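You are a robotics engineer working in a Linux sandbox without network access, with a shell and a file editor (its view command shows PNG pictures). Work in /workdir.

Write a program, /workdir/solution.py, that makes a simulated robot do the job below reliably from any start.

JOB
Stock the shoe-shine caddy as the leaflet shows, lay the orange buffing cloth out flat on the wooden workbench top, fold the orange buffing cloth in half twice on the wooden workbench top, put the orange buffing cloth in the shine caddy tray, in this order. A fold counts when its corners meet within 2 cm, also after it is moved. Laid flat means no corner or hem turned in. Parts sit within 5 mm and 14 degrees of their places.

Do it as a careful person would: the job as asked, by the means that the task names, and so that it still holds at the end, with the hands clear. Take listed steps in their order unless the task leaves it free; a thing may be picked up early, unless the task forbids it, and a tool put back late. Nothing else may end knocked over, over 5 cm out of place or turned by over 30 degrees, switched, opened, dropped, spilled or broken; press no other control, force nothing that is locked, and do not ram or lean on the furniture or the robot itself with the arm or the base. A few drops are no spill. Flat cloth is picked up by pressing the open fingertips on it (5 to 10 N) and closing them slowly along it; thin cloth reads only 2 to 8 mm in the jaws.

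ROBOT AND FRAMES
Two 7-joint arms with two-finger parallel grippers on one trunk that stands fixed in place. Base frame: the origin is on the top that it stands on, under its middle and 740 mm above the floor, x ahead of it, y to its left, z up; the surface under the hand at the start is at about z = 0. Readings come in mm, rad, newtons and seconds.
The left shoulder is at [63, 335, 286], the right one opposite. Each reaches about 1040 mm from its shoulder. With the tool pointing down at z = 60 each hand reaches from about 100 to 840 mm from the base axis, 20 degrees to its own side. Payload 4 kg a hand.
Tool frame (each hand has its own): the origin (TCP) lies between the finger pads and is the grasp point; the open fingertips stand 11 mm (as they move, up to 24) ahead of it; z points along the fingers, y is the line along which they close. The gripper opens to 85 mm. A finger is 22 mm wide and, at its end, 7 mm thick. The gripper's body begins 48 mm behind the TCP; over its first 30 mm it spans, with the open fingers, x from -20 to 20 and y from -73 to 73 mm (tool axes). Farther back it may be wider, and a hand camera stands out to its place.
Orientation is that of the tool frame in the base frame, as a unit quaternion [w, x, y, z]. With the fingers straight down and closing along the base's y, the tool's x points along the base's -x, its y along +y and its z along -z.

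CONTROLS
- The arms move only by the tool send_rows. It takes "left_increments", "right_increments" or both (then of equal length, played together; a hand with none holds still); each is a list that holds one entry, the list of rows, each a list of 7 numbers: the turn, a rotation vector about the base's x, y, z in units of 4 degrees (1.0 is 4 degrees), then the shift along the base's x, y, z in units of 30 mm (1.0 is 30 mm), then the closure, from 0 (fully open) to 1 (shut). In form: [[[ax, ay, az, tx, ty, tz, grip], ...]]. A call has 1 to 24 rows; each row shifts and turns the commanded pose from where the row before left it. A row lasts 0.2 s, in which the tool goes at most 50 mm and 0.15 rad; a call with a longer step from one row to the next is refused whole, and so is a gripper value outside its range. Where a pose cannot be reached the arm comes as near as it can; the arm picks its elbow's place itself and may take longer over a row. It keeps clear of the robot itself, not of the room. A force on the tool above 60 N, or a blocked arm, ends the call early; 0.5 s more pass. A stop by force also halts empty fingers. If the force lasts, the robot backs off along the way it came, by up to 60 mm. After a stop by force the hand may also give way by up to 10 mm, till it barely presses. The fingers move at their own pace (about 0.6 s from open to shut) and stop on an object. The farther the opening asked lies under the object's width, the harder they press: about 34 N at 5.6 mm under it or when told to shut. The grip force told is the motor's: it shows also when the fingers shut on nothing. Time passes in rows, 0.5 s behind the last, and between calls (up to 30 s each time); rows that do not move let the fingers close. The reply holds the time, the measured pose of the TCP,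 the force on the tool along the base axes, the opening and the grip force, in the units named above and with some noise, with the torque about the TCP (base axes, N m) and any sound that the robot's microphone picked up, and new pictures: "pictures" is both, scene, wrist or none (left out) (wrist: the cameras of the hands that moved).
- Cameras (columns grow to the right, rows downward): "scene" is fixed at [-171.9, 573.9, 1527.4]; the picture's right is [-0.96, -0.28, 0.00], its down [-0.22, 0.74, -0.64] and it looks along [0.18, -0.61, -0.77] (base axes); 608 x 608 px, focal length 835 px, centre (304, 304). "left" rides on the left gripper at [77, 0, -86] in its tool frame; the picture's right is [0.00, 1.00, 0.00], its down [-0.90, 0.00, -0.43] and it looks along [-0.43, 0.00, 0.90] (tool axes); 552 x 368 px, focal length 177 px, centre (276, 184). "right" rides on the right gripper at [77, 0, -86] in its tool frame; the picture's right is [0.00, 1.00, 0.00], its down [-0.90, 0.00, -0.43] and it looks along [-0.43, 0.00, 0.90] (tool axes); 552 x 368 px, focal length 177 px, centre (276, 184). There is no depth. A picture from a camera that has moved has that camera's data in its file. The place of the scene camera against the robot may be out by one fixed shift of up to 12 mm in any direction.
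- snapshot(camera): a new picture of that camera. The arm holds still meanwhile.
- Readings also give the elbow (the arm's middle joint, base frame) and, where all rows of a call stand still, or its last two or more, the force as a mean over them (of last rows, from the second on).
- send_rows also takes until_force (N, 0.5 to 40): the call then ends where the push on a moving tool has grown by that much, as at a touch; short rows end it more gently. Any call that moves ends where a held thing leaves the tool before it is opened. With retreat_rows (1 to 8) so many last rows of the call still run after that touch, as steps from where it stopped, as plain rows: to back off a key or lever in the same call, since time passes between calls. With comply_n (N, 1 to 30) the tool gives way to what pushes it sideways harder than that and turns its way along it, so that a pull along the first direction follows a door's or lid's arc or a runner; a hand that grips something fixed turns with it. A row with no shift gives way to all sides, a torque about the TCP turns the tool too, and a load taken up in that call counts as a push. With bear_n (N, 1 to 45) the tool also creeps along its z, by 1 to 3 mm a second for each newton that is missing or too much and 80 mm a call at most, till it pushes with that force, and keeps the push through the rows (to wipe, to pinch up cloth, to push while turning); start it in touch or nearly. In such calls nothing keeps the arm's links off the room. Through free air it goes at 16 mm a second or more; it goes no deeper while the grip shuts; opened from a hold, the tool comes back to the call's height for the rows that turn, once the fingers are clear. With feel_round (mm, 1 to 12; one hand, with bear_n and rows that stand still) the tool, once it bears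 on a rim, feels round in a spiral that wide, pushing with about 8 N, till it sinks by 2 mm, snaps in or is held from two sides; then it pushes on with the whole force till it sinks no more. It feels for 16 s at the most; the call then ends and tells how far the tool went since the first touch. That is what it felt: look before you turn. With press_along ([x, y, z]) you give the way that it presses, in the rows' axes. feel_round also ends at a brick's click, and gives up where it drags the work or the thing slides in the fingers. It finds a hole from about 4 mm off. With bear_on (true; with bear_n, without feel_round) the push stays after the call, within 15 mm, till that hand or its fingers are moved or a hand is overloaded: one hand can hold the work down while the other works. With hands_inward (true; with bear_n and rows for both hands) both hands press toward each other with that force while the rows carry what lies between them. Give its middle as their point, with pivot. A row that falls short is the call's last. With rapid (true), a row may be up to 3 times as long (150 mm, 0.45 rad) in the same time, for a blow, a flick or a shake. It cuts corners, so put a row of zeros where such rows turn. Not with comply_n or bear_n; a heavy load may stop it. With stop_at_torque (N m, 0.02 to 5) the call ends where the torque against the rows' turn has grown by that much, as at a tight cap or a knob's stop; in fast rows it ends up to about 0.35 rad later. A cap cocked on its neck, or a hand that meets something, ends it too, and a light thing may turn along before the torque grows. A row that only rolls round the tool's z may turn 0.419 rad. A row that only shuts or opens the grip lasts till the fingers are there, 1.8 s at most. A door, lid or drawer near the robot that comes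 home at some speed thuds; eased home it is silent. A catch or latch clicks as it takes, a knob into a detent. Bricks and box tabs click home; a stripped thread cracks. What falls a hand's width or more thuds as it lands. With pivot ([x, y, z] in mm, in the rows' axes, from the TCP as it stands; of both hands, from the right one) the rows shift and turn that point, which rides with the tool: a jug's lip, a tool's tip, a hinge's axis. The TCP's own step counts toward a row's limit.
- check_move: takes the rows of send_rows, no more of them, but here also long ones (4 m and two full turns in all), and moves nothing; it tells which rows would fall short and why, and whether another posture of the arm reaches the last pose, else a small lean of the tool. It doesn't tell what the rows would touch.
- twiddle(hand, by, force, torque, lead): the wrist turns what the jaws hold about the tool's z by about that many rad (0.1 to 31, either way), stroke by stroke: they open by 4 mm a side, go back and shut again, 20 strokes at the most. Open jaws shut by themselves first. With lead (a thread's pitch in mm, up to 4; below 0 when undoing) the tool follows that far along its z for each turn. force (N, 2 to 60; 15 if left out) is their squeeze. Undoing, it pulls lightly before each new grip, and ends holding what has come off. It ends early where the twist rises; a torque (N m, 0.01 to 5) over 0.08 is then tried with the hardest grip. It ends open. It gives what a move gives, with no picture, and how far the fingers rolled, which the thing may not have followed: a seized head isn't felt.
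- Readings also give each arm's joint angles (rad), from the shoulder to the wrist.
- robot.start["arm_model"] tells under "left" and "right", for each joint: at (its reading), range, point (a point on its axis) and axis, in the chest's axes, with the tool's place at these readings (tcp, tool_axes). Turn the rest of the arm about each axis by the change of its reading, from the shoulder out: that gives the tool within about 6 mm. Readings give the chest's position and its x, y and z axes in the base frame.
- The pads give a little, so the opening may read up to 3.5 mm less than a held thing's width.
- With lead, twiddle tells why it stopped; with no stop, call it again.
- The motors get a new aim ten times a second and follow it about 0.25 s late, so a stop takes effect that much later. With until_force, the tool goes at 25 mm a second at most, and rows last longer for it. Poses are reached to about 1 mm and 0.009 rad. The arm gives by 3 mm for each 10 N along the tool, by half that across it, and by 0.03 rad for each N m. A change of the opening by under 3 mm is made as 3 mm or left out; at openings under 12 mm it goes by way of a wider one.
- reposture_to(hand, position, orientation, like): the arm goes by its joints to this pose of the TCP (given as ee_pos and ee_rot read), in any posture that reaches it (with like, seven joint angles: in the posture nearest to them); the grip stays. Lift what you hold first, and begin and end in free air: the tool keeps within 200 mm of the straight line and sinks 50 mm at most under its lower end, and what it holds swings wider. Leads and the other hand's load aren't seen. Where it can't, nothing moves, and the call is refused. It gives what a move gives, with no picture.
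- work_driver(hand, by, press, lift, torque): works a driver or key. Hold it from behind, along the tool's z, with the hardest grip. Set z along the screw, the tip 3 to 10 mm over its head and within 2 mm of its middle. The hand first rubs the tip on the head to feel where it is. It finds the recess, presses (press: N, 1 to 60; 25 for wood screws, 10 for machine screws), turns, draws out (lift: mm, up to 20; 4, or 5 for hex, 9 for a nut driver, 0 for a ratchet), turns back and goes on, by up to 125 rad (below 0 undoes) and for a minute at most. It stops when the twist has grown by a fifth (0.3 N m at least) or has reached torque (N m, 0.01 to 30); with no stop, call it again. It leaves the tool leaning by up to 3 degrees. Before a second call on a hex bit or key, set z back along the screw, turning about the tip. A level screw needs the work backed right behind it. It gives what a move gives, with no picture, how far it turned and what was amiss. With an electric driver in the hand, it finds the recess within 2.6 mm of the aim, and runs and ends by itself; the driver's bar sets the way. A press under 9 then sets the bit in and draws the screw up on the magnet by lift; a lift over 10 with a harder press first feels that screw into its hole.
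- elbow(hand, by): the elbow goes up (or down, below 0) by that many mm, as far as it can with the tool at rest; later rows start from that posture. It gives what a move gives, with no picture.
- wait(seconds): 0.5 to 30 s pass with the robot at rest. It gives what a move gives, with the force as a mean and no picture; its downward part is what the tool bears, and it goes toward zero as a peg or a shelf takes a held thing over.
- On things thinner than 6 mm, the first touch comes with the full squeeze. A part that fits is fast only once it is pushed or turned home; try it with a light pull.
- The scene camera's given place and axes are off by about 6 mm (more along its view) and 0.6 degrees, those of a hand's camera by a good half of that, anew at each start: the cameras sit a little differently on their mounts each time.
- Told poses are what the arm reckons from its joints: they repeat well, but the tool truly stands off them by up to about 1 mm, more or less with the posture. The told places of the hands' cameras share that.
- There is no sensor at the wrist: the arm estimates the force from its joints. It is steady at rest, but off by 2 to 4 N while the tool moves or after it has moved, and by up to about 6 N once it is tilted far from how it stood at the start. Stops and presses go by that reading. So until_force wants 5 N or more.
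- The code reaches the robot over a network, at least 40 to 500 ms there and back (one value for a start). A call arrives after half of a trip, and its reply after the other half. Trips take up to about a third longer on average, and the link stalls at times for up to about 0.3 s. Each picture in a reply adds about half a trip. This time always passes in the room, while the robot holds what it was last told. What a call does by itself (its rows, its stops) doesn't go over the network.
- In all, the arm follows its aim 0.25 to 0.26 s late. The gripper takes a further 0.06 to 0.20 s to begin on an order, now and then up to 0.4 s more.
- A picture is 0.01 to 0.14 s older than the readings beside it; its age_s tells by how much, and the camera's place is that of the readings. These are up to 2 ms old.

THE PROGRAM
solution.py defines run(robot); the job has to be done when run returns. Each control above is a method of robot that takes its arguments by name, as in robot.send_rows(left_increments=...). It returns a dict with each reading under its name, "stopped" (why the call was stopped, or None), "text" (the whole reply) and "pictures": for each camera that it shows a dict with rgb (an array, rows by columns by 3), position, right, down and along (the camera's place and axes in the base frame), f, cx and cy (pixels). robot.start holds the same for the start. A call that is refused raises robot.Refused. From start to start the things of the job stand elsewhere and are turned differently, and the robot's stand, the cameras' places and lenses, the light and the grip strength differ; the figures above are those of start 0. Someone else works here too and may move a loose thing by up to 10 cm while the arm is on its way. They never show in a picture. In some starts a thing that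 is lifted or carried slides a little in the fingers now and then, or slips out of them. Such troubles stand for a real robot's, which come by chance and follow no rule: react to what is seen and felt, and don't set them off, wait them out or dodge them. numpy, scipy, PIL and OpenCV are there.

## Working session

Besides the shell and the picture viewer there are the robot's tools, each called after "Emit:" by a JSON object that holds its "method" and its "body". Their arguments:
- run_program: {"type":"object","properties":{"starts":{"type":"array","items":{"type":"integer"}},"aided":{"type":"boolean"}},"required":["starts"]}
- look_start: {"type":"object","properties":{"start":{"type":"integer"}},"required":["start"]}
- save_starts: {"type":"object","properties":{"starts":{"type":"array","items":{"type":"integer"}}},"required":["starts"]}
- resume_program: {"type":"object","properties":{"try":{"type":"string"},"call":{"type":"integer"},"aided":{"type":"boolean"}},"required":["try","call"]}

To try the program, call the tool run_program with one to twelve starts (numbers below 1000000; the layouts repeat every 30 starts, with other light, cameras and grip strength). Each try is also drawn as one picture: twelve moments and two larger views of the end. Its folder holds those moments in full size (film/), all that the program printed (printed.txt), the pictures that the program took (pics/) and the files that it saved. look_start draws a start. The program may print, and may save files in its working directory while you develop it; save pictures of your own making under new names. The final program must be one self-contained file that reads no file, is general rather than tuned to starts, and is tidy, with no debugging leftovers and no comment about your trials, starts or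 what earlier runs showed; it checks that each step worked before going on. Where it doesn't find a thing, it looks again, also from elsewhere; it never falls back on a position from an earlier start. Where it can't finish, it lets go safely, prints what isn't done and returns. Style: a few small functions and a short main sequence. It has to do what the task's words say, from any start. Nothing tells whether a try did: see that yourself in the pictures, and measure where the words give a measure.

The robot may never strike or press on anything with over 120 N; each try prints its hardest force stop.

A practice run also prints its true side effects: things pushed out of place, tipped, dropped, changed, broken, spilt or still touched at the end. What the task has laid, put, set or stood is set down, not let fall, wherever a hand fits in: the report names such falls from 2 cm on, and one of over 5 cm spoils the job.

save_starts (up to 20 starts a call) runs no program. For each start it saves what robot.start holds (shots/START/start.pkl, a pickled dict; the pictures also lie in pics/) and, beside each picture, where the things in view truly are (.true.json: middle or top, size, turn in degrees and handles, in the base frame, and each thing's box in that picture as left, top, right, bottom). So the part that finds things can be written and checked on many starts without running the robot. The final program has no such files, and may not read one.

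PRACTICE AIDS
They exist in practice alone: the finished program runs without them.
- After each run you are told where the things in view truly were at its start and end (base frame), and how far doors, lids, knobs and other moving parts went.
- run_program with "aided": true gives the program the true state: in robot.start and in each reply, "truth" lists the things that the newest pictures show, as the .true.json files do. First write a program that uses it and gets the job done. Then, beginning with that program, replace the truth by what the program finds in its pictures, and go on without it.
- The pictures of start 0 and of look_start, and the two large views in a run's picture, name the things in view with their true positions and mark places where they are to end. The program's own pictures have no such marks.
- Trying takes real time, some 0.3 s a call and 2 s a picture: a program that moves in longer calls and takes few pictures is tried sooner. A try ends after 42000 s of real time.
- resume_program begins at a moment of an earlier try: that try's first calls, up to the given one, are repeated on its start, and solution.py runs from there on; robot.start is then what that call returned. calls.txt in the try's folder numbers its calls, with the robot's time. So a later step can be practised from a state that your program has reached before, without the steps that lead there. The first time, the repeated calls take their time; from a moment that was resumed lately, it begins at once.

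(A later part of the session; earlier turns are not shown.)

```bash
cd /workdir; cat dev/p4_stock.py dev/p4b_leaflet.py dev/p6_main.py
```

```text
# ---------------------------------------------------------------- stocking the caddy

SLAB = Solid([0, 0, -500], [3000, 3000, 500])
SHY = 2.5  # a part is planned to stand so far over what it is set on
SPINS = np.radians(np.arange(0, 360, 10))


def caddy_views(hand, caddy, solids):
    return [look_from(hand, caddy.world(place), caddy.yaw + turned, solids, high=turned > 4)
            for place, turned in (((30, -70, 190), 4.5), ((60, -110, 160), 3.1), ((20, -130, 180), 1.8), ((170, -20, 260), 3.1))]


def survey(hands):
    """Looks the bench over, finds what stands on it and calibrates the right hand's camera."""
    hand, solids, views = hands[1], robot_solids(hands), []
    move({hand: hand.eased(at_height(hand.pos, 400), hand.rot, solids)[:2] for hand in hands})
    stand_by(hands[0])
    for x, y, yaw in ((300, -620, 1.6), (300, -250, 3.1), (230, -100, 3.1), (480, -420, 2.4), (150, -700, 2.2), (330, 0, 3.8)):
        views.append(look_from(hand, np.array([x, y, 430.0]), yaw, solids, high=True))
        wood = wood_tone(views)
        caddy = len(views) > 2 and find_caddy(views, wood)
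        leaflet = caddy and find_leaflet(views, wood, caddy.yaw)
        if leaflet:
            break
    else:
        raise Unfinished('the caddy and the leaflet are not both to be seen')
    hand.mount, caddy, quality = calibrate(caddy_views(hand, caddy, Bench(hands, views, wood, caddy, leaflet).solids), caddy)
    require(quality > 0.3, 'the wells of the caddy are not to be made out')
    for view in views:
        view.remount(hand.mount)
    return Bench(hands, views, wood, caddy, find_leaflet(views, wood, caddy.yaw) or leaflet)


def look_for_caddy(hand, bench):
    """Brings the place of the caddy, and of the parts in it, up to date if it has been moved."""
    old = bench.caddy
    views = [look_from(hand, old.world([u, 40, 380]), old.yaw + turned, bench.solids, high=True) for u, turned in ((0, 4.5), (120, 3.3))]
    caddy, quality = fit_frame(old, caddy_edges(), views, 3, (3, 2, 2))
    note('caddy', caddy, old, quality)
    if quality < 0.3 or np.linalg.norm(caddy.world(WELLS) - old.world(WELLS), axis=1).max() > 2.5:
        caddy = find_caddy(views, bench.wood) or caddy
        bench.caddy, quality = fit_frame(caddy, caddy_edges(), caddy_views(hand, caddy, bench.solids), 4, (5, 4, 3, 2, 2, 1.5))
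        note('caddy', bench.caddy, old, quality)
        require(quality > 0.25, 'the caddy is not to be seen')
        bench.furnish(bench.leaflet, [Part(part.kind, bench.caddy.world(old.local(part.foot)), part.axis)
                                      if in_caddy(old, part.foot) else part for part in bench.parts])


def note_parts(bench, views, near=None, mistaken=()):
    """Brings the places of the loose parts up to date from these views. Returns the parts that are seen."""
    placed, found = [part for part in bench.parts if seated(part, bench.caddy)], []
    for kind in KINDS:
        if kind not in [part.kind for part in placed]:
            found += filter(None, [find_part(kind, views, bench, [*placed, *found, *mistaken], near)])
    note('close' if near is not None else 'parts', found, views)
    bench.furnish(bench.leaflet, found + [part for part in bench.parts if part.kind not in [new.kind for new in found]])
    return found


def find_parts(hand, bench, mistaken):
    """Looks over the bench round the caddy till the places of all parts are known."""
    for place in ((190, 0), (60, 20), (330, 60), (200, 200), (-180, 120)):
        if len(bench.parts) < len(KINDS):
            views = [look_from(hand, bench.frame.world([*np.add(place, (u, v)), 320]), bench.frame.yaw + np.pi - v / 300,
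                               bench.solids, high=v > 0) for u, v in ((0, 70), (-70, -15), (0, -100))]
            note_parts(bench, views, mistaken=mistaken)


def locate(hand, bench, kind):
    """The part as it is seen from two sides close by, and the two views.

    It is sought where it was last seen, then in its well, and then wherever a new search seems to show it.
    """
    mistaken = []
    for count, turns in enumerate(((1.2, -1.2), (0.9, -0.6), (1.6, -1.5)) * 3):
        if count % 2 == 0:
            find_parts(hand, bench, mistaken)
        guess = bench.part(kind) or Part(kind, bench.caddy.world(kind.well), UP)
        middle = guess.at(kind.mark[0])
        views = [look_from(hand, at_height(middle, 165), bearing(hand.shoulder - middle) + turned, bench.solids, turned > 0)
                 for turned in turns]
        bench.furnish(bench.leaflet, bench.others(kind))
        note_parts(bench, views, middle)
        if bench.part(kind):
            return bench.part(kind), views
        mistaken += [guess] if count > 1 else []
    raise Unfinished(f'the {kind.name} is not to be seen')


def seated(part, caddy):
    off = part.foot - caddy.world(part.kind.well)
    return np.hypot(*off[:2]) < 3.5 and abs(off[2]) < 5 and part.axis[2] > np.cos(0.17)


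def grasp_on(part, spin, pitch, depth):
    """The pose that holds a part so far in from the fingertips, pitched against its axis and spun about it."""
    rot = part.axes @ pointing(spin, pitch)
    return part.at(part.kind.grip) - (tip_ahead(part.kind.width) - depth) * rot[..., 2], rot


def best_spins(hand, pos, rot, gaps, back, solids, least):
    """The indices and the merits of the best of these poses, which have to leave room also so far back."""
    room = np.min([hand.room(pos + share * back, rot, gap, solids) for gap in gaps for share in (0, 0.2, 1)], axis=0)
    merit = 30 * np.log(np.clip(room, 0.1, 4 * least) / least) + np.minimum(hand.posture(pos, rot)[2], 25) - 30 * arccos(-rot[:, 2, 2])
    return [(k, merit[k]) for k in np.argsort(-merit) if room[k] > least][:8]


def transfers_for(hand, part, goal, solids, opening):
    """The ways to take a part to its goal, best first, as (grasp, pose over the goal)."""
    kind, found = part.kind, []
    pitches = np.radians(range(-30, 31, 6) if kind.flat else range(-90, 91, 15))
    for pitch, depth in product(pitches, (7, 4.5, 2) if kind.flat else (16, 10, 5)):
        take, give = (grasp_on(place, SPINS, pitch, depth) for place in (part, goal))
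        takes = best_spins(hand, *take, (kind.width, opening), -70 * take[1][..., 2], solids, 2.5)
        gives = best_spins(hand, *give, (kind.width + 5,), 60 * UP, solids, 1.0) if takes else []
        twists = [hand.posture(*poses)[1][:, 6] for poses in (take, give)]
        found += [(a + b + 3 * min(depth, 12) - 15 * abs(pitch) - 8 * abs(twists[0][i] - twists[1][j]),
                   (SPINS[i], pitch, depth), (give[0][j], give[1][j])) for (i, a), (j, b) in product(takes, gives)]
    return [transfer[1:] for transfer in sorted(found, key=lambda transfer: -transfer[0])]


def carry_way(hand, part, take, give, solids):
    """The lowest way on which the hand and the part in it clear everything, or None."""
    held = (part.at(np.linspace(12, part.kind.length - 12, 3)) - take[0]) @ take[1]
    for up in (45, 75, 110, 150, 200):
        way = [(at_height(pos, max(take[0][2], give[0][2]) + up), rot) for pos, rot in (take, give)]
        pos, rot = poses_along(hand, way)
        if min(hand.room(pos, rot, part.kind.width, solids).min(),
               clearance(held @ rot.transpose(0, 2, 1) + pos[:, None], part.kind.width / 2, solids).min()) > 8:
            return way + [(give[0] + 32 * UP, give[1])]
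    return None


def reach_for(hand, part, goals, solids):
    """Takes the open hand before the part, so that the arm can bring it to one of the goals. Returns the plan."""
    for goal, opening in product(goals, part.kind.width + np.array([28, 10])):
        tried = 0
        for grasp, give in transfers_for(hand, part, goal, solids, opening)[:60]:
            take = grasp_on(part, *grasp)
            way = tried < 4 and carry_way(hand, part, take, give, solids)
            if way:
                tried, hand.opening = tried + 1, opening
                if (travel(hand, (take[0] - 70 * take[1][:, 2], take[1]), solids + [part.solid()], high=tried > 1)
                        and can_move(*[{hand: pose} for pose in [take] + way + [give]])):
                    note('plan', grasp, take, give, way)
                    return grasp, way, goal
    return None


def pick_up(hand, bench, part, views, grasp):
    """Looks once more and takes the part. Returns it as it sits in the tool's frame, or None."""
    view, spread = hand.look(), [2, 2, 3, 0.08, 0.08, 0.08]
    alone, quality = fit_part(part, [view], bench.caddy, spread, (6, 4, 3, 2))
    seen = fit_part(part, views + [view], bench.caddy, spread, (5, 4, 3, 2, 2))[0]
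    note('near', [alone, seen], [view], quality)
    if quality < 0.35:
        return None
    rot = turn(np.cross(part.axis, seen.axis)) @ hand.rot
    pos = seen.at(seen.kind.grip) - (tip_ahead(seen.kind.width) - grasp[2]) * rot[:, 2]
    if move({hand: (pos - 45 * rot[:, 2], rot)}, step=20) and move({hand: (pos, rot)}, step=5, until_force=10):
        grip([hand], 0)
        if abs(hand.gap - part.kind.width + 2) < 5:
            held = seen.placed(-hand.rot.T @ hand.pos, hand.rot.T)
            return Part(held.kind, held.foot * [1, 0, 1], held.axis * [1, 0, 1])
    return None


def seat(hand, bench, held, goal):
    """Sees how the part sits in the fingers, and lowers it to its goal, feeling for the well if it meets the rim."""
    view, expected = hand.look(), held.placed(hand.pos, hand.rot)
    fits = [fit_part(Part(held.kind, expected.foot - slid * UP, expected.axis), [view], bench.caddy,
                     [3, 0.3, 3, 0.01, 0.08, 0.01], (9, 6, 4, 3, 2, 2), hand.rot) for slid in (0, 5, 10)]
    part, quality = max(fits, key=lambda fit: fit[1])
    note('held', [expected, part], [view], quality)
    part = part if quality > max(0.3, 0.15 + fit_part(expected, [view], bench.caddy, [1e-3] * 6, (2, 2, 2))[1]) else expected
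    righted = turn(np.cross(part.axis, goal.axis))
    pos, rot = goal.foot - SHY * UP + righted @ (hand.pos - part.foot), righted @ hand.rot
    if not move({hand: (pos + 18 * UP, rot)}, step=10):
        return
    move({hand: (pos - UP, rot)}, step=2, until_force=6)
    note('down', hand.pos - pos)
    if hand.pos[2] > pos[2] + 6 and hand.gap > 10:
        grip([hand], 0, rows=2, bear_n=7, feel_round=4, press_along=[0, 0, -1])
        note('felt', hand.pos - pos)


def lay_bys(hand, bench, goal, solids):
    """Free places behind the caddy where a part can be put down and from which it can be taken to its goal."""
    kind, places = goal.kind, []
    for (u, z), v in product(((172, 12), (300, 0)), (-100, 0, 100)):
        for axis in [UP] if kind.flat else heading(bench.caddy.yaw + np.radians([120, 180, 240])):
            middle = bench.caddy.world([u, v, z + SHY + min(kind.width, kind.length) / 2])
            place = Part(kind, middle - kind.length / 2 * axis, axis)
            if all(part.solid().distance(middle) > 65 for part in bench.parts):
                places.append((len(transfers_for(hand, place, goal, solids, kind.width + 28)), place))
    return [place for count, place in sorted(places, key=lambda place: -place[0])[:4] if count]


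def stock(hand, bench, kind):
    """Puts a part in its well, by way of another place if need be, and goes on till it is seen to sit there."""
    well = Part(kind, bench.caddy.world(kind.well) + SHY * UP, UP)
    for _ in range(8):
        part, views = locate(hand, bench, kind)
        if seated(part, bench.caddy):
            return
        others = bench.others(kind)
        solids = [SLAB] + bench.standing + [other.solid() for other in others]
        plan = reach_for(hand, part, [well], solids) or reach_for(hand, part, lay_bys(hand, bench, well, solids), solids)
        if not plan:
            raise Unfinished(f'the hand cannot get at the {kind.name}')
        grasp, way, goal = plan
        held = pick_up(hand, bench, part, views, grasp)
        if held and move(*[{hand: pose} for pose in way], step=25):
            seat(hand, bench, held, goal)
            bench.furnish(bench.leaflet, others + [goal])
        elif held:
            bench.furnish(bench.leaflet, others + [Part(kind, at_height(hand.pos, 12), UP)])
        grip([hand], max(hand.opening, kind.width + 5), rows=3)
        shift([hand], 70 * UP, step=12)
    raise Unfinished(f'the {kind.name} does not sit in its well')


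def stock_caddy(hand, bench):
    """Puts each part in its well, and then makes sure of them all."""
    for kind in KINDS:
        with suppress(Unfinished):
            stock(hand, bench, kind)
    look_for_caddy(hand, bench)
    for kind in KINDS:
        stock(hand, bench, kind)
    rise([hand], bench.solids)


# ---------------------------------------------------------------- making room

def look_for_leaflet(hands, bench, guess):
    """Brings the leaflet's place up to date."""
    stand_by(hands[0])
    views = []
    for u in (-120, 60, -330, 200):
        views.append(look_from(hands[1], guess.world([u, -150, 400]), guess.yaw - np.pi / 2, bench.steady, high=True))
        leaflet = find_leaflet(views, bench.wood, bench.frame.yaw)
        if leaflet:
            note('leaflet', leaflet, guess, views)
            return bench.furnish(leaflet, bench.parts)
    raise Unfinished('the leaflet is not to be seen')


def slides_of(hands, start, goal, solids):
    """The ways to set a hand's fingertips on an end of the leaflet's foot and slide it, the farthest first.

    Each is the hand, the leaflet's places on the way and the hand's poses there.
    """
    angle = wrapped(goal.yaw - start.yaw)
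    angle *= abs(angle) > 0.25 or np.linalg.norm(goal.origin - start.origin) > 100  # a short slide hardly turns it
    states = np.linspace([*start.origin[:2], start.yaw], [*goal.origin[:2], start.yaw + angle], 21)
    places, found = [Frame(*state) for state in states], []
    for (hand, idle), (end, yaw), pitch in product((hands, hands[::-1]), ((-1, 0), (1, np.pi)), (0.4, 0.6)):
        rot = pointing(yaw, pitch)
        pos = [end * 195, 40, 2 + 11 * np.sin(pitch)] - tip_ahead(64) * rot[:, 2]
        poses = [(place.world(pos), place.axes @ rot) for place in places]
        rooms = list(takewhile(lambda room: room > 6, (hand.room(*pose, 64, solids + [idle.at_rest(), plate_of(place)])
                                                       for place, pose in zip(places, poses))))
        if len(rooms) > 2:
            found.append((len(rooms) + min(min(rooms), 15) / 15 - 2 * pitch, hand, places[:len(rooms)], poses[:len(rooms)]))
    return [slide[1:] for slide in sorted(found, key=lambda slide: -slide[0])]


def slide_leaflet(hands, bench, goal, within):
    """Slides the leaflet by its foot to the goal, in as many goes as that takes."""
    place = bench.leaflet
    for _ in range(6):
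        look_for_leaflet(hands, bench, place)
        if np.linalg.norm(bench.leaflet.origin - goal.origin) < within and abs(wrapped(bench.leaflet.yaw - goal.yaw)) < 0.3:
            return
        for hand, places, poses in slides_of(hands, bench.leaflet, goal, bench.steady):
            (pos, rot), hand.opening = poses[0], 64
            stand_by(hands[hand is hands[0]])
            if travel(hand, (pos + rot @ [12, 0, -100], rot), bench.solids, high=True) and can_move({hand: poses[0]}, {hand: poses[-1]}):
                break
        else:
            break
        if move({hand: (pos + 4 * UP, rot)}, step=12) and grip([hand], 64, rows=5, bear_n=13, press_along=[0, 0, -1]):
            place, (end, turned) = places[-1], poses[-1]
            move({hand: (at_height(end, hand.pos[2]), turned)}, step=18)
        grip([hand], 70)
        for way in (12 * UP, hand.rot @ [6, 0, -50], hand.rot @ [6, 0, -50]):
            shift([hand], way, step=14)
        rise([hand], bench.steady + [plate_of(place)])
    raise Unfinished('the leaflet cannot be slid to its place')


# ---------------------------------------------------------------- the job

def let_go(hands, bench):
    """Sets down cloth that is still in hand, and lifts the hands clear."""
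    for hand in hands:
        if holds_cloth(hand) and hand.pos[2] > 120:
            down = pointing(bearing(hand.shoulder - bench.middle))
            travel(hand, hand.eased(at_height(bench.middle, 50), down, bench.solids)[:2], bench.solids, high=True)
        if hand.opening < 16:
            slip_out(hand, bench.solids)
    rise(hands, bench.solids)


def put_cloth_away(hands, bench):
    """Lays the cloth flat, folds it twice and stows it; after a step that fails, it begins again."""
    measure_brink(hands, bench)
    for _ in range(7):
        try:
            sheet = flatten(hands, bench, find_cloth(hands, bench, bench.middle + 220 * bench.brink.axes[:, 0]))
            strip, hems = fold_once(hands, bench, sheet)
            packet, tips = fold_again(hands, bench, strip, hems)
            return stow(hands, bench, packet, tips)
        except Unfinished as trouble:
            print(f'{trouble}: beginning again with the cloth')
            let_go(hands, bench)
    raise Unfinished('the cloth is not folded and in the tray')


def run(robot):
    hands = [Hand(robot, side) for side in ('left', 'right')]
    try:
        bench = survey(hands)
        stock_caddy(hands[1], bench)
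        place = bench.leaflet
        try:
            slide_leaflet(hands, bench, Frame(*bench.frame.world([170, 345, 0])[:2], bench.frame.yaw), 50)
            put_cloth_away(hands, bench)
        finally:
            slide_leaflet(hands, bench, place, 20)
        print('The caddy is stocked, and the folded cloth lies in its tray.')
    except (Unfinished, robot.Refused) as trouble:
        print(f'Not done: {trouble}.')
```

```bash
cd /workdir; sed -n 1,400p dev/p5_cloth.py
```

```text
# ---------------------------------------------------------------- seeing the cloth

SHORT, LONG = 294.0, 315.0
CLOTH = (SHORT * LONG) ** 0.5
V = dict(gap1=40, rolls=(0.6, 0.3, 0), roll=0.05, tip=32)


def cloth_outline(view, bench):
    """The largest orange patch on the bench or in the tray, as evenly spaced points that run anticlockwise round it."""
    image = ((view.tones - bench.wood) @ np.float32([1, 0.6, 0, 0])) * view.free
    for z in (3, 24):
        orange = cv2.GaussianBlur(view.at(image, PLAN.points + UP * (z - 3)), (0, 0), 0.6) * bench.top
        mask = largest_patch(ndimage.binary_opening(orange > 0.3, iterations=6))
        if mask.sum() * PLAN.cell ** 2 < 0.05 * CLOTH ** 2:
            return None
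        if not in_caddy(bench.caddy, PLAN.points[mask].mean(0)):
            break
    mask = largest_patch(ndimage.binary_opening(orange > (0.42 + z / 150) * np.median(orange[mask]), iterations=2))
    contour = max(cv2.findContours(mask.astype(np.uint8), cv2.RETR_EXTERNAL, cv2.CHAIN_APPROX_NONE)[0], key=len)
    ring = PLAN.place(ndimage.gaussian_filter1d(contour[:, 0].astype(float), 1.0, axis=0, mode='wrap'))
    run = np.r_[0, np.cumsum(np.linalg.norm(np.roll(ring, -1, 0) - ring, axis=1))]
    even = np.arange(0, run[-1], 2.0)
    ring = np.stack([np.interp(even, run[:-1], ring[:, k], period=run[-1]) for k in range(3)], 1)
    return ring if area_of(ring) > 0 else ring[::-1]


def area_of(ring):
    return np.cross(ring, np.roll(ring, -1, 0))[:, 2].sum() / 2


def tips_of(ring):
    """The outline's points that stick out: the index of each, its inward bearing and its odds of being a corner."""
    def opening(near, far):
        ahead, behind = np.roll(ring, -far, 0) - np.roll(ring, -near, 0), np.roll(ring, far, 0) - np.roll(ring, near, 0)
        return np.arctan2(np.cross(ahead, behind)[:, 2], dot(ahead, behind)) % (2 * np.pi), ahead

    sharp, (wide, ahead) = opening(0, 12)[0], opening(4, 16)
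    odds = 2.5 - 1.6 * np.maximum(sharp, 1.6) + 0.3 * np.exp(-((wide - np.pi / 2) / 0.4) ** 2)
    picks = np.flatnonzero((sharp == ndimage.minimum_filter1d(sharp, 21, mode='wrap')) & (sharp < max(2.6, sharp.min() + 0.1)))
    return [(k, bearing(ahead[k]) + wide[k] / 2, odds[k]) for k in picks]


def hem_odds(ring, first, last):
    """The log odds that two tips are the corners of one hem: best if they are sharp and a long straight edge joins them."""
    edge = min((np.roll(ring, -i, 0)[:(j - i) % len(ring) + 1] for i, j in permutations((first[0], last[0]))), key=len)
    length, bent = np.linalg.norm(edge[-1] - edge[0]), np.ptp(edge @ np.cross(UP, unit(edge[-1] - edge[0])))
    return first[2] + last[2] + min(length, 290) / 80 - max(length - LONG - 3, 0) / 10 - 0.9 * np.log(bent + 3) - 9 * (length < 160)


def side_of(ring, a, b, reach):
    """The straight line, as a point and a direction, that the outline follows from near a to near b."""
    way = unit(b - a)
    share, off = (ring - a) @ way / np.linalg.norm(b - a), (ring - a) @ np.cross(UP, way)
    near = ring[(abs(off) < reach) & (abs(share - 0.5) < 0.42)]
    if len(near) < 15:
        return a, way
    return near.mean(0), np.linalg.svd(near - near.mean(0), full_matrices=False)[2][0]


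class Sheet:
    """The cloth's outline, with the four-sided figure that fits it and how far the two differ."""

    def __init__(self, ring):
        corners = np.array([at_height(p, 3) for p in cv2.boxPoints(cv2.minAreaRect(ring[:, :2].astype(np.float32)))])
        corners = corners if area_of(corners) > 0 else corners[::-1]
        for reach in (30, 14, 8):
            sides = [side_of(ring, corners[k - 1], corners[k], reach) for k in range(4)]
            corners = np.array([p + d * np.cross(q - p, e)[2] / (np.cross(d, e)[2] + 1e-9)
                                for (p, d), (q, e) in zip(sides, sides[1:] + sides[:1])])
        edges = np.roll(corners, -1, 0) - corners
        self.ring, self.corners, self.middle = ring, corners, ring.mean(0)
        self.share, self.sides = area_of(ring) / CLOTH ** 2, np.linalg.norm(edges, axis=1)
        self.blunt = np.linalg.norm(ring - corners[:, None], axis=-1).min(1)
        off = abs(np.cross(unit(edges), ring[:, None] - corners)[..., 2])
        self.ragged = np.array([off[off.argmin(1) == k, k].max(initial=0) for k in range(4)])
        self.lacking = self.short_of([SHORT, LONG])

    def short_of(self, size):
        return min((np.tile(pair, 2) - self.sides for pair in permutations(size)), key=np.linalg.norm)

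    def fits(self, size, under, over, blunt):
        """Whether the outline is a rectangle of that size, with no side farther under or over it and no corner blunter."""
        return -over < self.short_of(size).min() and self.short_of(size).max() < under and max(*self.blunt, *self.ragged) < blunt

    def is_whole(self, lacking, blunt):
        return self.fits([SHORT, LONG], lacking, 25, blunt)

    def side(self, k):
        return self.corners[[k, (k + 1) % 4]]

    def axis(self, way):
        """The back and the front end of the middle line or diagonal that points that way."""
        lines = [(ends[k - 2], ends[k]) for ends in (self.corners, (self.corners + np.roll(self.corners, 1, 0)) / 2) for k in range(4)]
        return max(lines, key=lambda ends: unit(ends[1] - ends[0]) @ way)


def look_down(hands, bench, point, height):
    """Takes a picture with the right hand's camera that high over the point."""
    left, right = hands
    turns = np.arange(-2, 3) * np.pi / 4
    rot = turn(LEANS)[:, None] @ pointing(bearing(right.shoulder - point) + turns)
    pos = at_height(point, height) - rot @ [162 - height / 4, 0, -86]
    merit = np.minimum(right.room(pos, rot, OPEN, bench.solids + [left.at_rest()]), 20) * 3
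    best = np.unravel_index((merit - 100 * abs(rot[..., 2, 0]) - 20 * abs(rot[..., 2, 1]) - 4 * abs(turns)).argmax(), merit.shape)
    stand_by(left)
    swing(right, pos[best], rot[best])
    return right.look()


def find_cloth(hands, bench, guess, height=525):
    """Looks down on the cloth from over its middle."""
    others = [bench.middle + bench.frame.axes @ [u, v, 0] for u, v in ((0, 0), (0, -200), (300, -200))]
    for _ in range(6):
        ring = cloth_outline(look_down(hands, bench, guess, height), bench)
        if ring is not None and np.linalg.norm((ring.mean(0) - guess)[:2]) < 70:
            return Sheet(ring)
        if ring is None and not others:
            break
        guess = others.pop(0) if ring is None else ring.mean(0)
    raise Unfinished('the cloth is not to be seen')


def measure_brink(hands, bench):
    """Gives the left hand a resting place well away from the brink, and measures the bench's edge there from close by."""
    left, brink = hands[0], bench.brink
    rests = [(at_height(left.shoulder + 320 * heading(angle), 430), pointing(angle + 2.17)) for angle in np.radians([-90, -60, -30])]
    left.rest = max(rests, key=lambda rest: 20 * min(left.room(*rest, OPEN, bench.solids), 10) + min(
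        np.linalg.norm((rest[0] - place)[:2]) for place in (brink.origin, bench.middle)))
    view, edge = look_down(hands, bench, brink.world([-40, 0, 0]), 420), line([0, -80, 0], [0, 80, 0], 40)
    (by,), quality = fit_edges(lambda x: [view.drawn(placed(edge, brink.axes, brink.world([x[0], 0, 0])))], [0], [20], [view.edges], (9, 4, 2))
    note('brink', bench.caddy.local(brink.world([by, 0, 0])), quality)
    bench.brink = Frame(*brink.world([by, 0, 0])[:2], brink.yaw)


# ---------------------------------------------------------------- carrying the cloth

class Pinch:
    """A place to pinch: the point where the ridge comes to stand, its bearing and the opening to start from.

    Slant is the angle between the ridge and the cloth's trail when it is laid; leeway lists other turns that will do.
    With a sweep, one finger stays put and the other comes to it in that direction.
    """

    def __init__(self, point, ridge, gap, slant=np.pi / 2, leeway=(), sweep=0 * UP, level=0):
        self.point, self.ridge, self.gap = at_height(point, level + 1), ridge, gap
        self.slant, self.turns, self.sweep = slant, np.r_[0, leeway], sweep

    def moved(self, old, new):
        """The same pinch once the cloth has gone from one frame to another."""
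        return Pinch(new.world(old.local(self.point)), self.ridge + new.yaw - old.yaw, self.gap, self.slant, self.turns[1:])


class Carry:
    """A way to move the cloth: each hand's poses, from over its pinch, through the pinch, along its track."""

    def __init__(self, merit, *holds):
        self.merit, self.gap = merit, holds[0][1].gap
        self.poses = {hand: (pos, rot) for hand, _, pos, rot in holds}
        self.still = {hand: np.sign(rot[1, :, 1] @ pinch.sweep) for hand, pinch, _, rot in holds}
        self.lane, self.taut, self.pressed = None, False, False

    def at(self, k, up=0.0):
        return {hand: (pos[k] + UP * up, rot[k]) for hand, (pos, rot) in self.poses.items()}

    def rest(self, first):
        return [self.at(k) for k in range(first, len(next(iter(self.poses.values()))[0]))]

    def span(self, k):
        (a, _), (b, _) = self.poses.values()
        return np.linalg.norm(a[k] - b[k])

    def widen(self, by, first):
        (a, _), (b, _) = self.poses.values()
        step = unit((a - b)[first:] * [1, 1, 0]) * by / 2
        a[first:] += step
        b[first:] -= step


def pinch_poses(hand, pinch, solids):
    """The poses in which the fingertips can stand on the cloth: their yaws, places, axes and merits."""
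    turns, halves, pitches = np.array(list(product(pinch.turns, (0, np.pi), np.linspace(-0.6, 0.6, 7)))).T
    yaws = pinch.ridge + turns + halves
    rot = pointing(yaws, pitches)
    pos = pinch.point - pinch.gap / 2 * pinch.sweep - tip_ahead(pinch.gap) * rot[..., 2] + times(11 * abs(np.sin(pitches)) + 1, UP)
    room = np.min([hand.room(pos + UP * up, rot, pinch.gap, solids) for up in (0, 80)], axis=0)
    merit = np.minimum(room, 25) - 50 * abs(pitches) - 25 * abs(turns)
    return [values[room > 6] for values in (yaws, pos, rot, merit)]


def holds_for(hand, pinch, track, solids, other=None):
    """A hand's best ways to pinch and then to follow a track (points, and the cloth's turns and leans there).

    On a track with leans the hand moves as one with the cloth. On others it leans to gain room, also from the other
    hand, whose pinch and track are then given.
    """
    firm = len(track) > 2
    points, others = (np.r_[[at_height(job[0].point, HOVER)], job[1][0]] for job in ((pinch, track), other or (pinch, track)))
    yaws, pos, rot, merit = pinch_poses(hand, pinch, solids + [hand_over(other[0].point)] if other and not firm else solids)
    if not len(yaws):
        return pos, rot, merit
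    wanted = pointing(yaws[:, None] + np.r_[0, track[1]])
    _, rots, room = hand.eased(points, wanted, solids + [hand_over(others[:, None, None])] if other else solids, tip_ahead(0), 20)
    if firm:
        rots[:, 1:] = wanted[:, 1:] = turn(track[2]) @ turn(times(track[1], UP)) @ rot[:, None]
        room = hand.room(points - tip_ahead(0) * rots[..., 2], rots, 20, solids)
    leaning, room = arccos(dot(rots[..., 2], wanted[..., 2])), room.min(1)
    pos, rot = np.insert(points - tip_ahead(0) * rots[..., 2], 1, pos, axis=1), np.insert(rots, 1, rot, axis=1)
    swivel, twist = abs(np.diff(hand.posture(pos, rot)[1][..., [4, 6]], axis=1)).T
    merit = merit + np.minimum(room, 25) - 20 * (leaning.mean(1) + leaning[:, -1]) - 6 * firm * swivel.sum(0)
    merit = np.where((room > 5) & (twist.max(0) < np.pi), merit, -np.inf)
    best = [k for k in np.argsort(-merit) if merit[k] > -np.inf and (firm or merit[k] == merit[yaws == yaws[k]].max())]
    return pos[best], rot[best], merit[best]


def hand_over(point):
    return Solid(point + UP * 230, [60, 0, 170])


def carries_for(hands, pinches, tracks, solids):
    """The ways in which one hand for each pinch can take it along its track."""
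    jobs, found, gap = list(zip(pinches, tracks)), [], pinches[0].gap
    if len(jobs) == 1:
        return [Carry(merit, (hand, pinches[0], pos, rot)) for hand in hands for pos, rot, merit in zip(
            *holds_for(hand, *jobs[0], solids + [other.at_rest() for other in hands if other is not hand]))]
    for first, second in (hands, hands[::-1]):
        if unit(first.shoulder - second.shoulder) @ unit(tracks[0][0][-1] - tracks[1][0][-1]) < -0.3:
            continue
        a = holds_for(first, *jobs[0], solids, jobs[1])
        b = holds_for(second, *jobs[1], solids, jobs[0]) if len(a[2]) else a
        if len(b[2]):
            room = apart(first.balls(a[0][:, None], a[1][:, None], gap), second.balls(b[0], b[1], gap)).min(-1)
            merit = a[2][:, None] + b[2] + 0.6 * np.minimum(room, 70)
            i, j = np.unravel_index(np.where(room > 15, merit, -np.inf).argmax(), merit.shape)
            if room[i, j] > 15:
                found.append(Carry(merit[i, j], (first, pinches[0], a[0][i], a[1][i]), (second, pinches[1], b[0][j], b[1][j])))
    return found


def touches_for(hands, pinches, solids):
    return carries_for(hands, pinches, [(pinch.point[None] + 60 * UP, [0]) for pinch in pinches], solids)


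def lanes_on(bench, ahead, turns, shifts=(0, -50, 50)):
    """Places to lay cloth, as (merit, frame): it is drawn in along the frame's x and its held edge ends at the origin."""
    return [(-abs(by) / 5, Frame(*(bench.middle + ahead * heading(yaw) + by * bench.frame.axes[:, 1])[:2], yaw))
            for yaw in bench.frame.yaw + np.radians(turns) for by in shifts]


def trailing(hang, drop, roll=0.0):
    """The way that lays hanging cloth out flat, as rows of place along the lane, height and roll of the hands.

    The hem touches down at a glancing angle. Rolling the fingers back keeps the lower layers from landing short.
    """
    return np.array([[-hang - 90, hang + 14, roll], [-0.95 * hang - 15, 0.92 * hang - 6, roll], [-0.5 * hang - 15, 0.45 * hang, roll],
                     [-25, 28, roll], [0, drop, roll]])


def tracks_to(lane, pinches, laying):
    """How the pinches, the left one first, lift the cloth and lay it in the lane; and how far it swings."""
    leans = times(np.r_[0, 0, laying[0, 2] / 2, laying[:, 2]], lane.axes[:, 1])
    laying, left, right = lane.world(laying[:, [0, 2, 1]] * [1, 0, 1]), pinches[0].point, pinches[-1].point
    middle, over, high = at_height((left + right) / 2, 0), at_height(laying[0], 0), UP * (laying[0, 2] + 10)
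    centres = np.r_[[middle + 40 * UP, middle + high, (middle + over) / 2 + high], laying]
    shares, tracks = np.interp(np.arange(len(centres)), [1, 3], [0, 1]), []
    swung = wrapped(lane.yaw + np.pi / 2 - bearing(left - right)) if len(pinches) == 2 else 0
    for side, pinch in zip((1, -1), pinches):
        turned = swung + wrapped(lane.yaw + np.pi + side * pinch.slant - pinch.ridge - swung)
        across = np.linalg.norm(left - right) * heading(lane.yaw + np.pi / 2 + (shares - 1) * swung)
        tracks.append((centres + side * across / 2, shares * turned, leans)[:2 + leans.any()])
    return tracks, swung


def carries_to(lanes, hands, pinches, laying, bench):
    """The ways to lay the cloth in these lanes. Of two pinches, the first ends on the left."""
    found = []
    for merit, lane in lanes if all(bench.brink.local(pinch.point)[0] < -30 for pinch in pinches) else []:
        tracks, swung = tracks_to(lane, pinches, laying)
        for carry in carries_for(hands, pinches, tracks, bench.solids) if abs(swung) < (1.2 if laying[0, 2] else 2.2) else []:
            carry.merit, carry.lane = carry.merit + merit - 8 * abs(tracks[0][1][-1]), lane
            found.append(carry)
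    return found


def get_ready(hands, carries):
    """Takes the hands over the pinches of the best carry that the arms can follow, and returns it."""
    for carry in sorted(carries, key=lambda carry: -carry.merit)[:4]:
        if all(swing(hand, *carry.at(0)[hand]) if hand in carry.poses else stand_by(hand) for hand in hands[::-1]) and can_move(*carry.rest(1)):
            return carry
        stand_by(hands[0])
    return None


def holds_cloth(hand):
    return hand.opening == 0 and 0.6 < hand.gap < 25


def press_on(carry, force=8):
    """Sets the fingertips on the cloth. Returns whether they got there."""
    for hand in carry.poses:
        hand.opening = carry.gap
    return move(carry.at(1, up=80), carry.at(1, up=25), carry.at(1, up=10), carry.at(1, up=4)) and grip(list(carry.poses), carry.gap, rows=4, bear_n=force)


def stroke(carry, opening, force):
    """Opens or shuts fingers that press on the cloth."""
    paths, gaps = {}, {}
    for hand, still in carry.still.items():
        gaps[hand] = np.linspace(hand.opening, opening, int(abs(opening - hand.opening) / 6) + 2)[1:]
        aside = times(still * (hand.opening - gaps[hand]) / 2, hand.rot[:, 1])
        ahead = times(np.maximum(tip_ahead(hand.opening) - tip_ahead(gaps[hand]), 0), hand.rot[:, 2])
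        paths[hand] = [(pos, hand.rot) for pos in hand.pos + aside + ahead]
    return send(paths, gaps, bear_n=force)


def pinch_up(carry):
    """Presses the open fingertips on the cloth, shuts them and lifts a little."""
    if press_on(carry):
        stroke(carry, 0, 8)
        shift(carry.poses, UP * 15, step=10)


def tauten(carry):
    """Draws the hands apart till the cloth between them is straight, and widens the rest of the carry to match."""
    a, b = carry.poses
    way, before, slack = unit((a.pos - b.pos) * [1, 1, 0]), a.force - b.force, 300 - carry.span(5)
    move({a: (a.pos + way * slack / 2, a.rot), b: (b.pos - way * slack / 2, b.rot)}, step=2.5, until_force=7)
    pull = max(0.0, (before - a.force + b.force) @ way / 2)
    carry.widen((a.pos - b.pos) @ way - carry.span(5) - 0.6 * pull, 5)


def lay_down(carry):
    """Pinches the cloth, lifts it, lets it come to rest, lays it and lets go. Returns whether it stayed in hand."""
    hands = list(carry.poses)
    pinch_up(carry)
    note('carry', carry)
    if carry.taut:
        carry.widen(min(230 - carry.span(5), 0), 3)
    done = all(holds_cloth(hand) for hand in hands) and move(*carry.rest(2)[:4], step=28)
    for hand in hands * done:
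        hand.raise_elbow()
    if done and carry.taut:
        tauten(carry)
    done = done and move(*[carry.at(5)] * 6)
    note('hang', carry)
    done = done and move(*carry.rest(6), step=16)
    if not done and any(holds_cloth(hand) and hand.pos[2] > 70 for hand in hands):
        move(*carry.rest(2)[-2:], step=24)
    note('laid', carry)
    if done and carry.pressed:
        move(carry.at(-1, up=-6)) and grip(hands, 0, rows=4, bear_n=6) and stroke(carry, min(carry.gap + 8, 84), 6)
    grip(hands, max(hands[0].opening, 36), 3)
    shift(hands, UP * 36, step=12)
    note('open', carry)
    return done


# ---------------------------------------------------------------- spreading, folding and putting away

def corner_pinches(sheet, pair, flip):
    """Pinches on two tips of the outline, first the one that is to end on the left."""
    a, b = (Pinch(sheet.ring[k] + 28 * heading(inward), inward, 48, np.pi / 4 + flip * np.pi / 2, (-0.5, 0.5)) for k, inward, _ in pair)
    return (b, a) if (np.cross(a.point - b.point, heading(a.ridge) + heading(b.ridge))[2] > 0) == flip else (a, b)


def spreads(hands, bench, sheet, held, flip):
    """The ways to hang the cloth up by two likely corners, other than those last held, and lay it out, perhaps flipped.

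    If the best two are out of reach, places are preferred that bring them within it.
    """
    def worth(pair):
        again = sum(np.linalg.norm((sheet.ring[tip[0]] - point)[:2]) < 60 for tip in pair for point in held)
        return 100 * (hem_odds(sheet.ring, *pair) - 0.3 * again ** 2)

    found, wanted = [], None
    for pair in sorted(combinations(tips_of(sheet.ring), 2), key=worth, reverse=True)[:4]:
        if worth(pair) < -170 or found and worth(pair) + 150 < max(carry.merit for carry in found):
            break
        (left, right), lanes = corner_pinches(sheet, pair, flip), lanes_on(bench, 130, (90, -90))
        if wanted and not flip:
            now = Frame(*(left.point + right.point)[:2] / 2, bearing(left.point - right.point) - np.pi / 2)
            lanes += [(merit + 60, lane) for merit, lane in lanes + lanes_on(bench, 130, (60, -60, 120, -120), (0, -70))
                      if touches_for(hands, [pinch.moved(now, lane) for pinch in wanted], bench.solids)]
        for carry in carries_to(lanes, hands, [left, right], trailing(280, 22 if flip else 14), bench):
            carry.merit, carry.taut, carry.pressed = carry.merit + worth(pair), True, not flip
            carry.info = dict(kind='F' if flip else 's', odds=round(worth(pair) / 100, 1), wanted=bool(wanted))
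            found.append(carry)
        wanted = wanted or not found and (left, right)
    return found


def drags(hands, bench, sheet, held):
    """The ways to lift a heap by a likely corner, best the one that trailed farthest, and to trail it out."""
    def worth(tip):
        return 100 * tip[2] + min((np.linalg.norm(ring[tip[0]] - point) for point in held), default=0) / 2

    ring, found = sheet.ring, []
    path = np.array([[-380, 390, 0], [-330, 350, 0], [-200, 200, 0], [-30, 30, 0], [0, 14, 0]])
    for tip in sorted(tips_of(ring), key=worth, reverse=True)[:4]:
```

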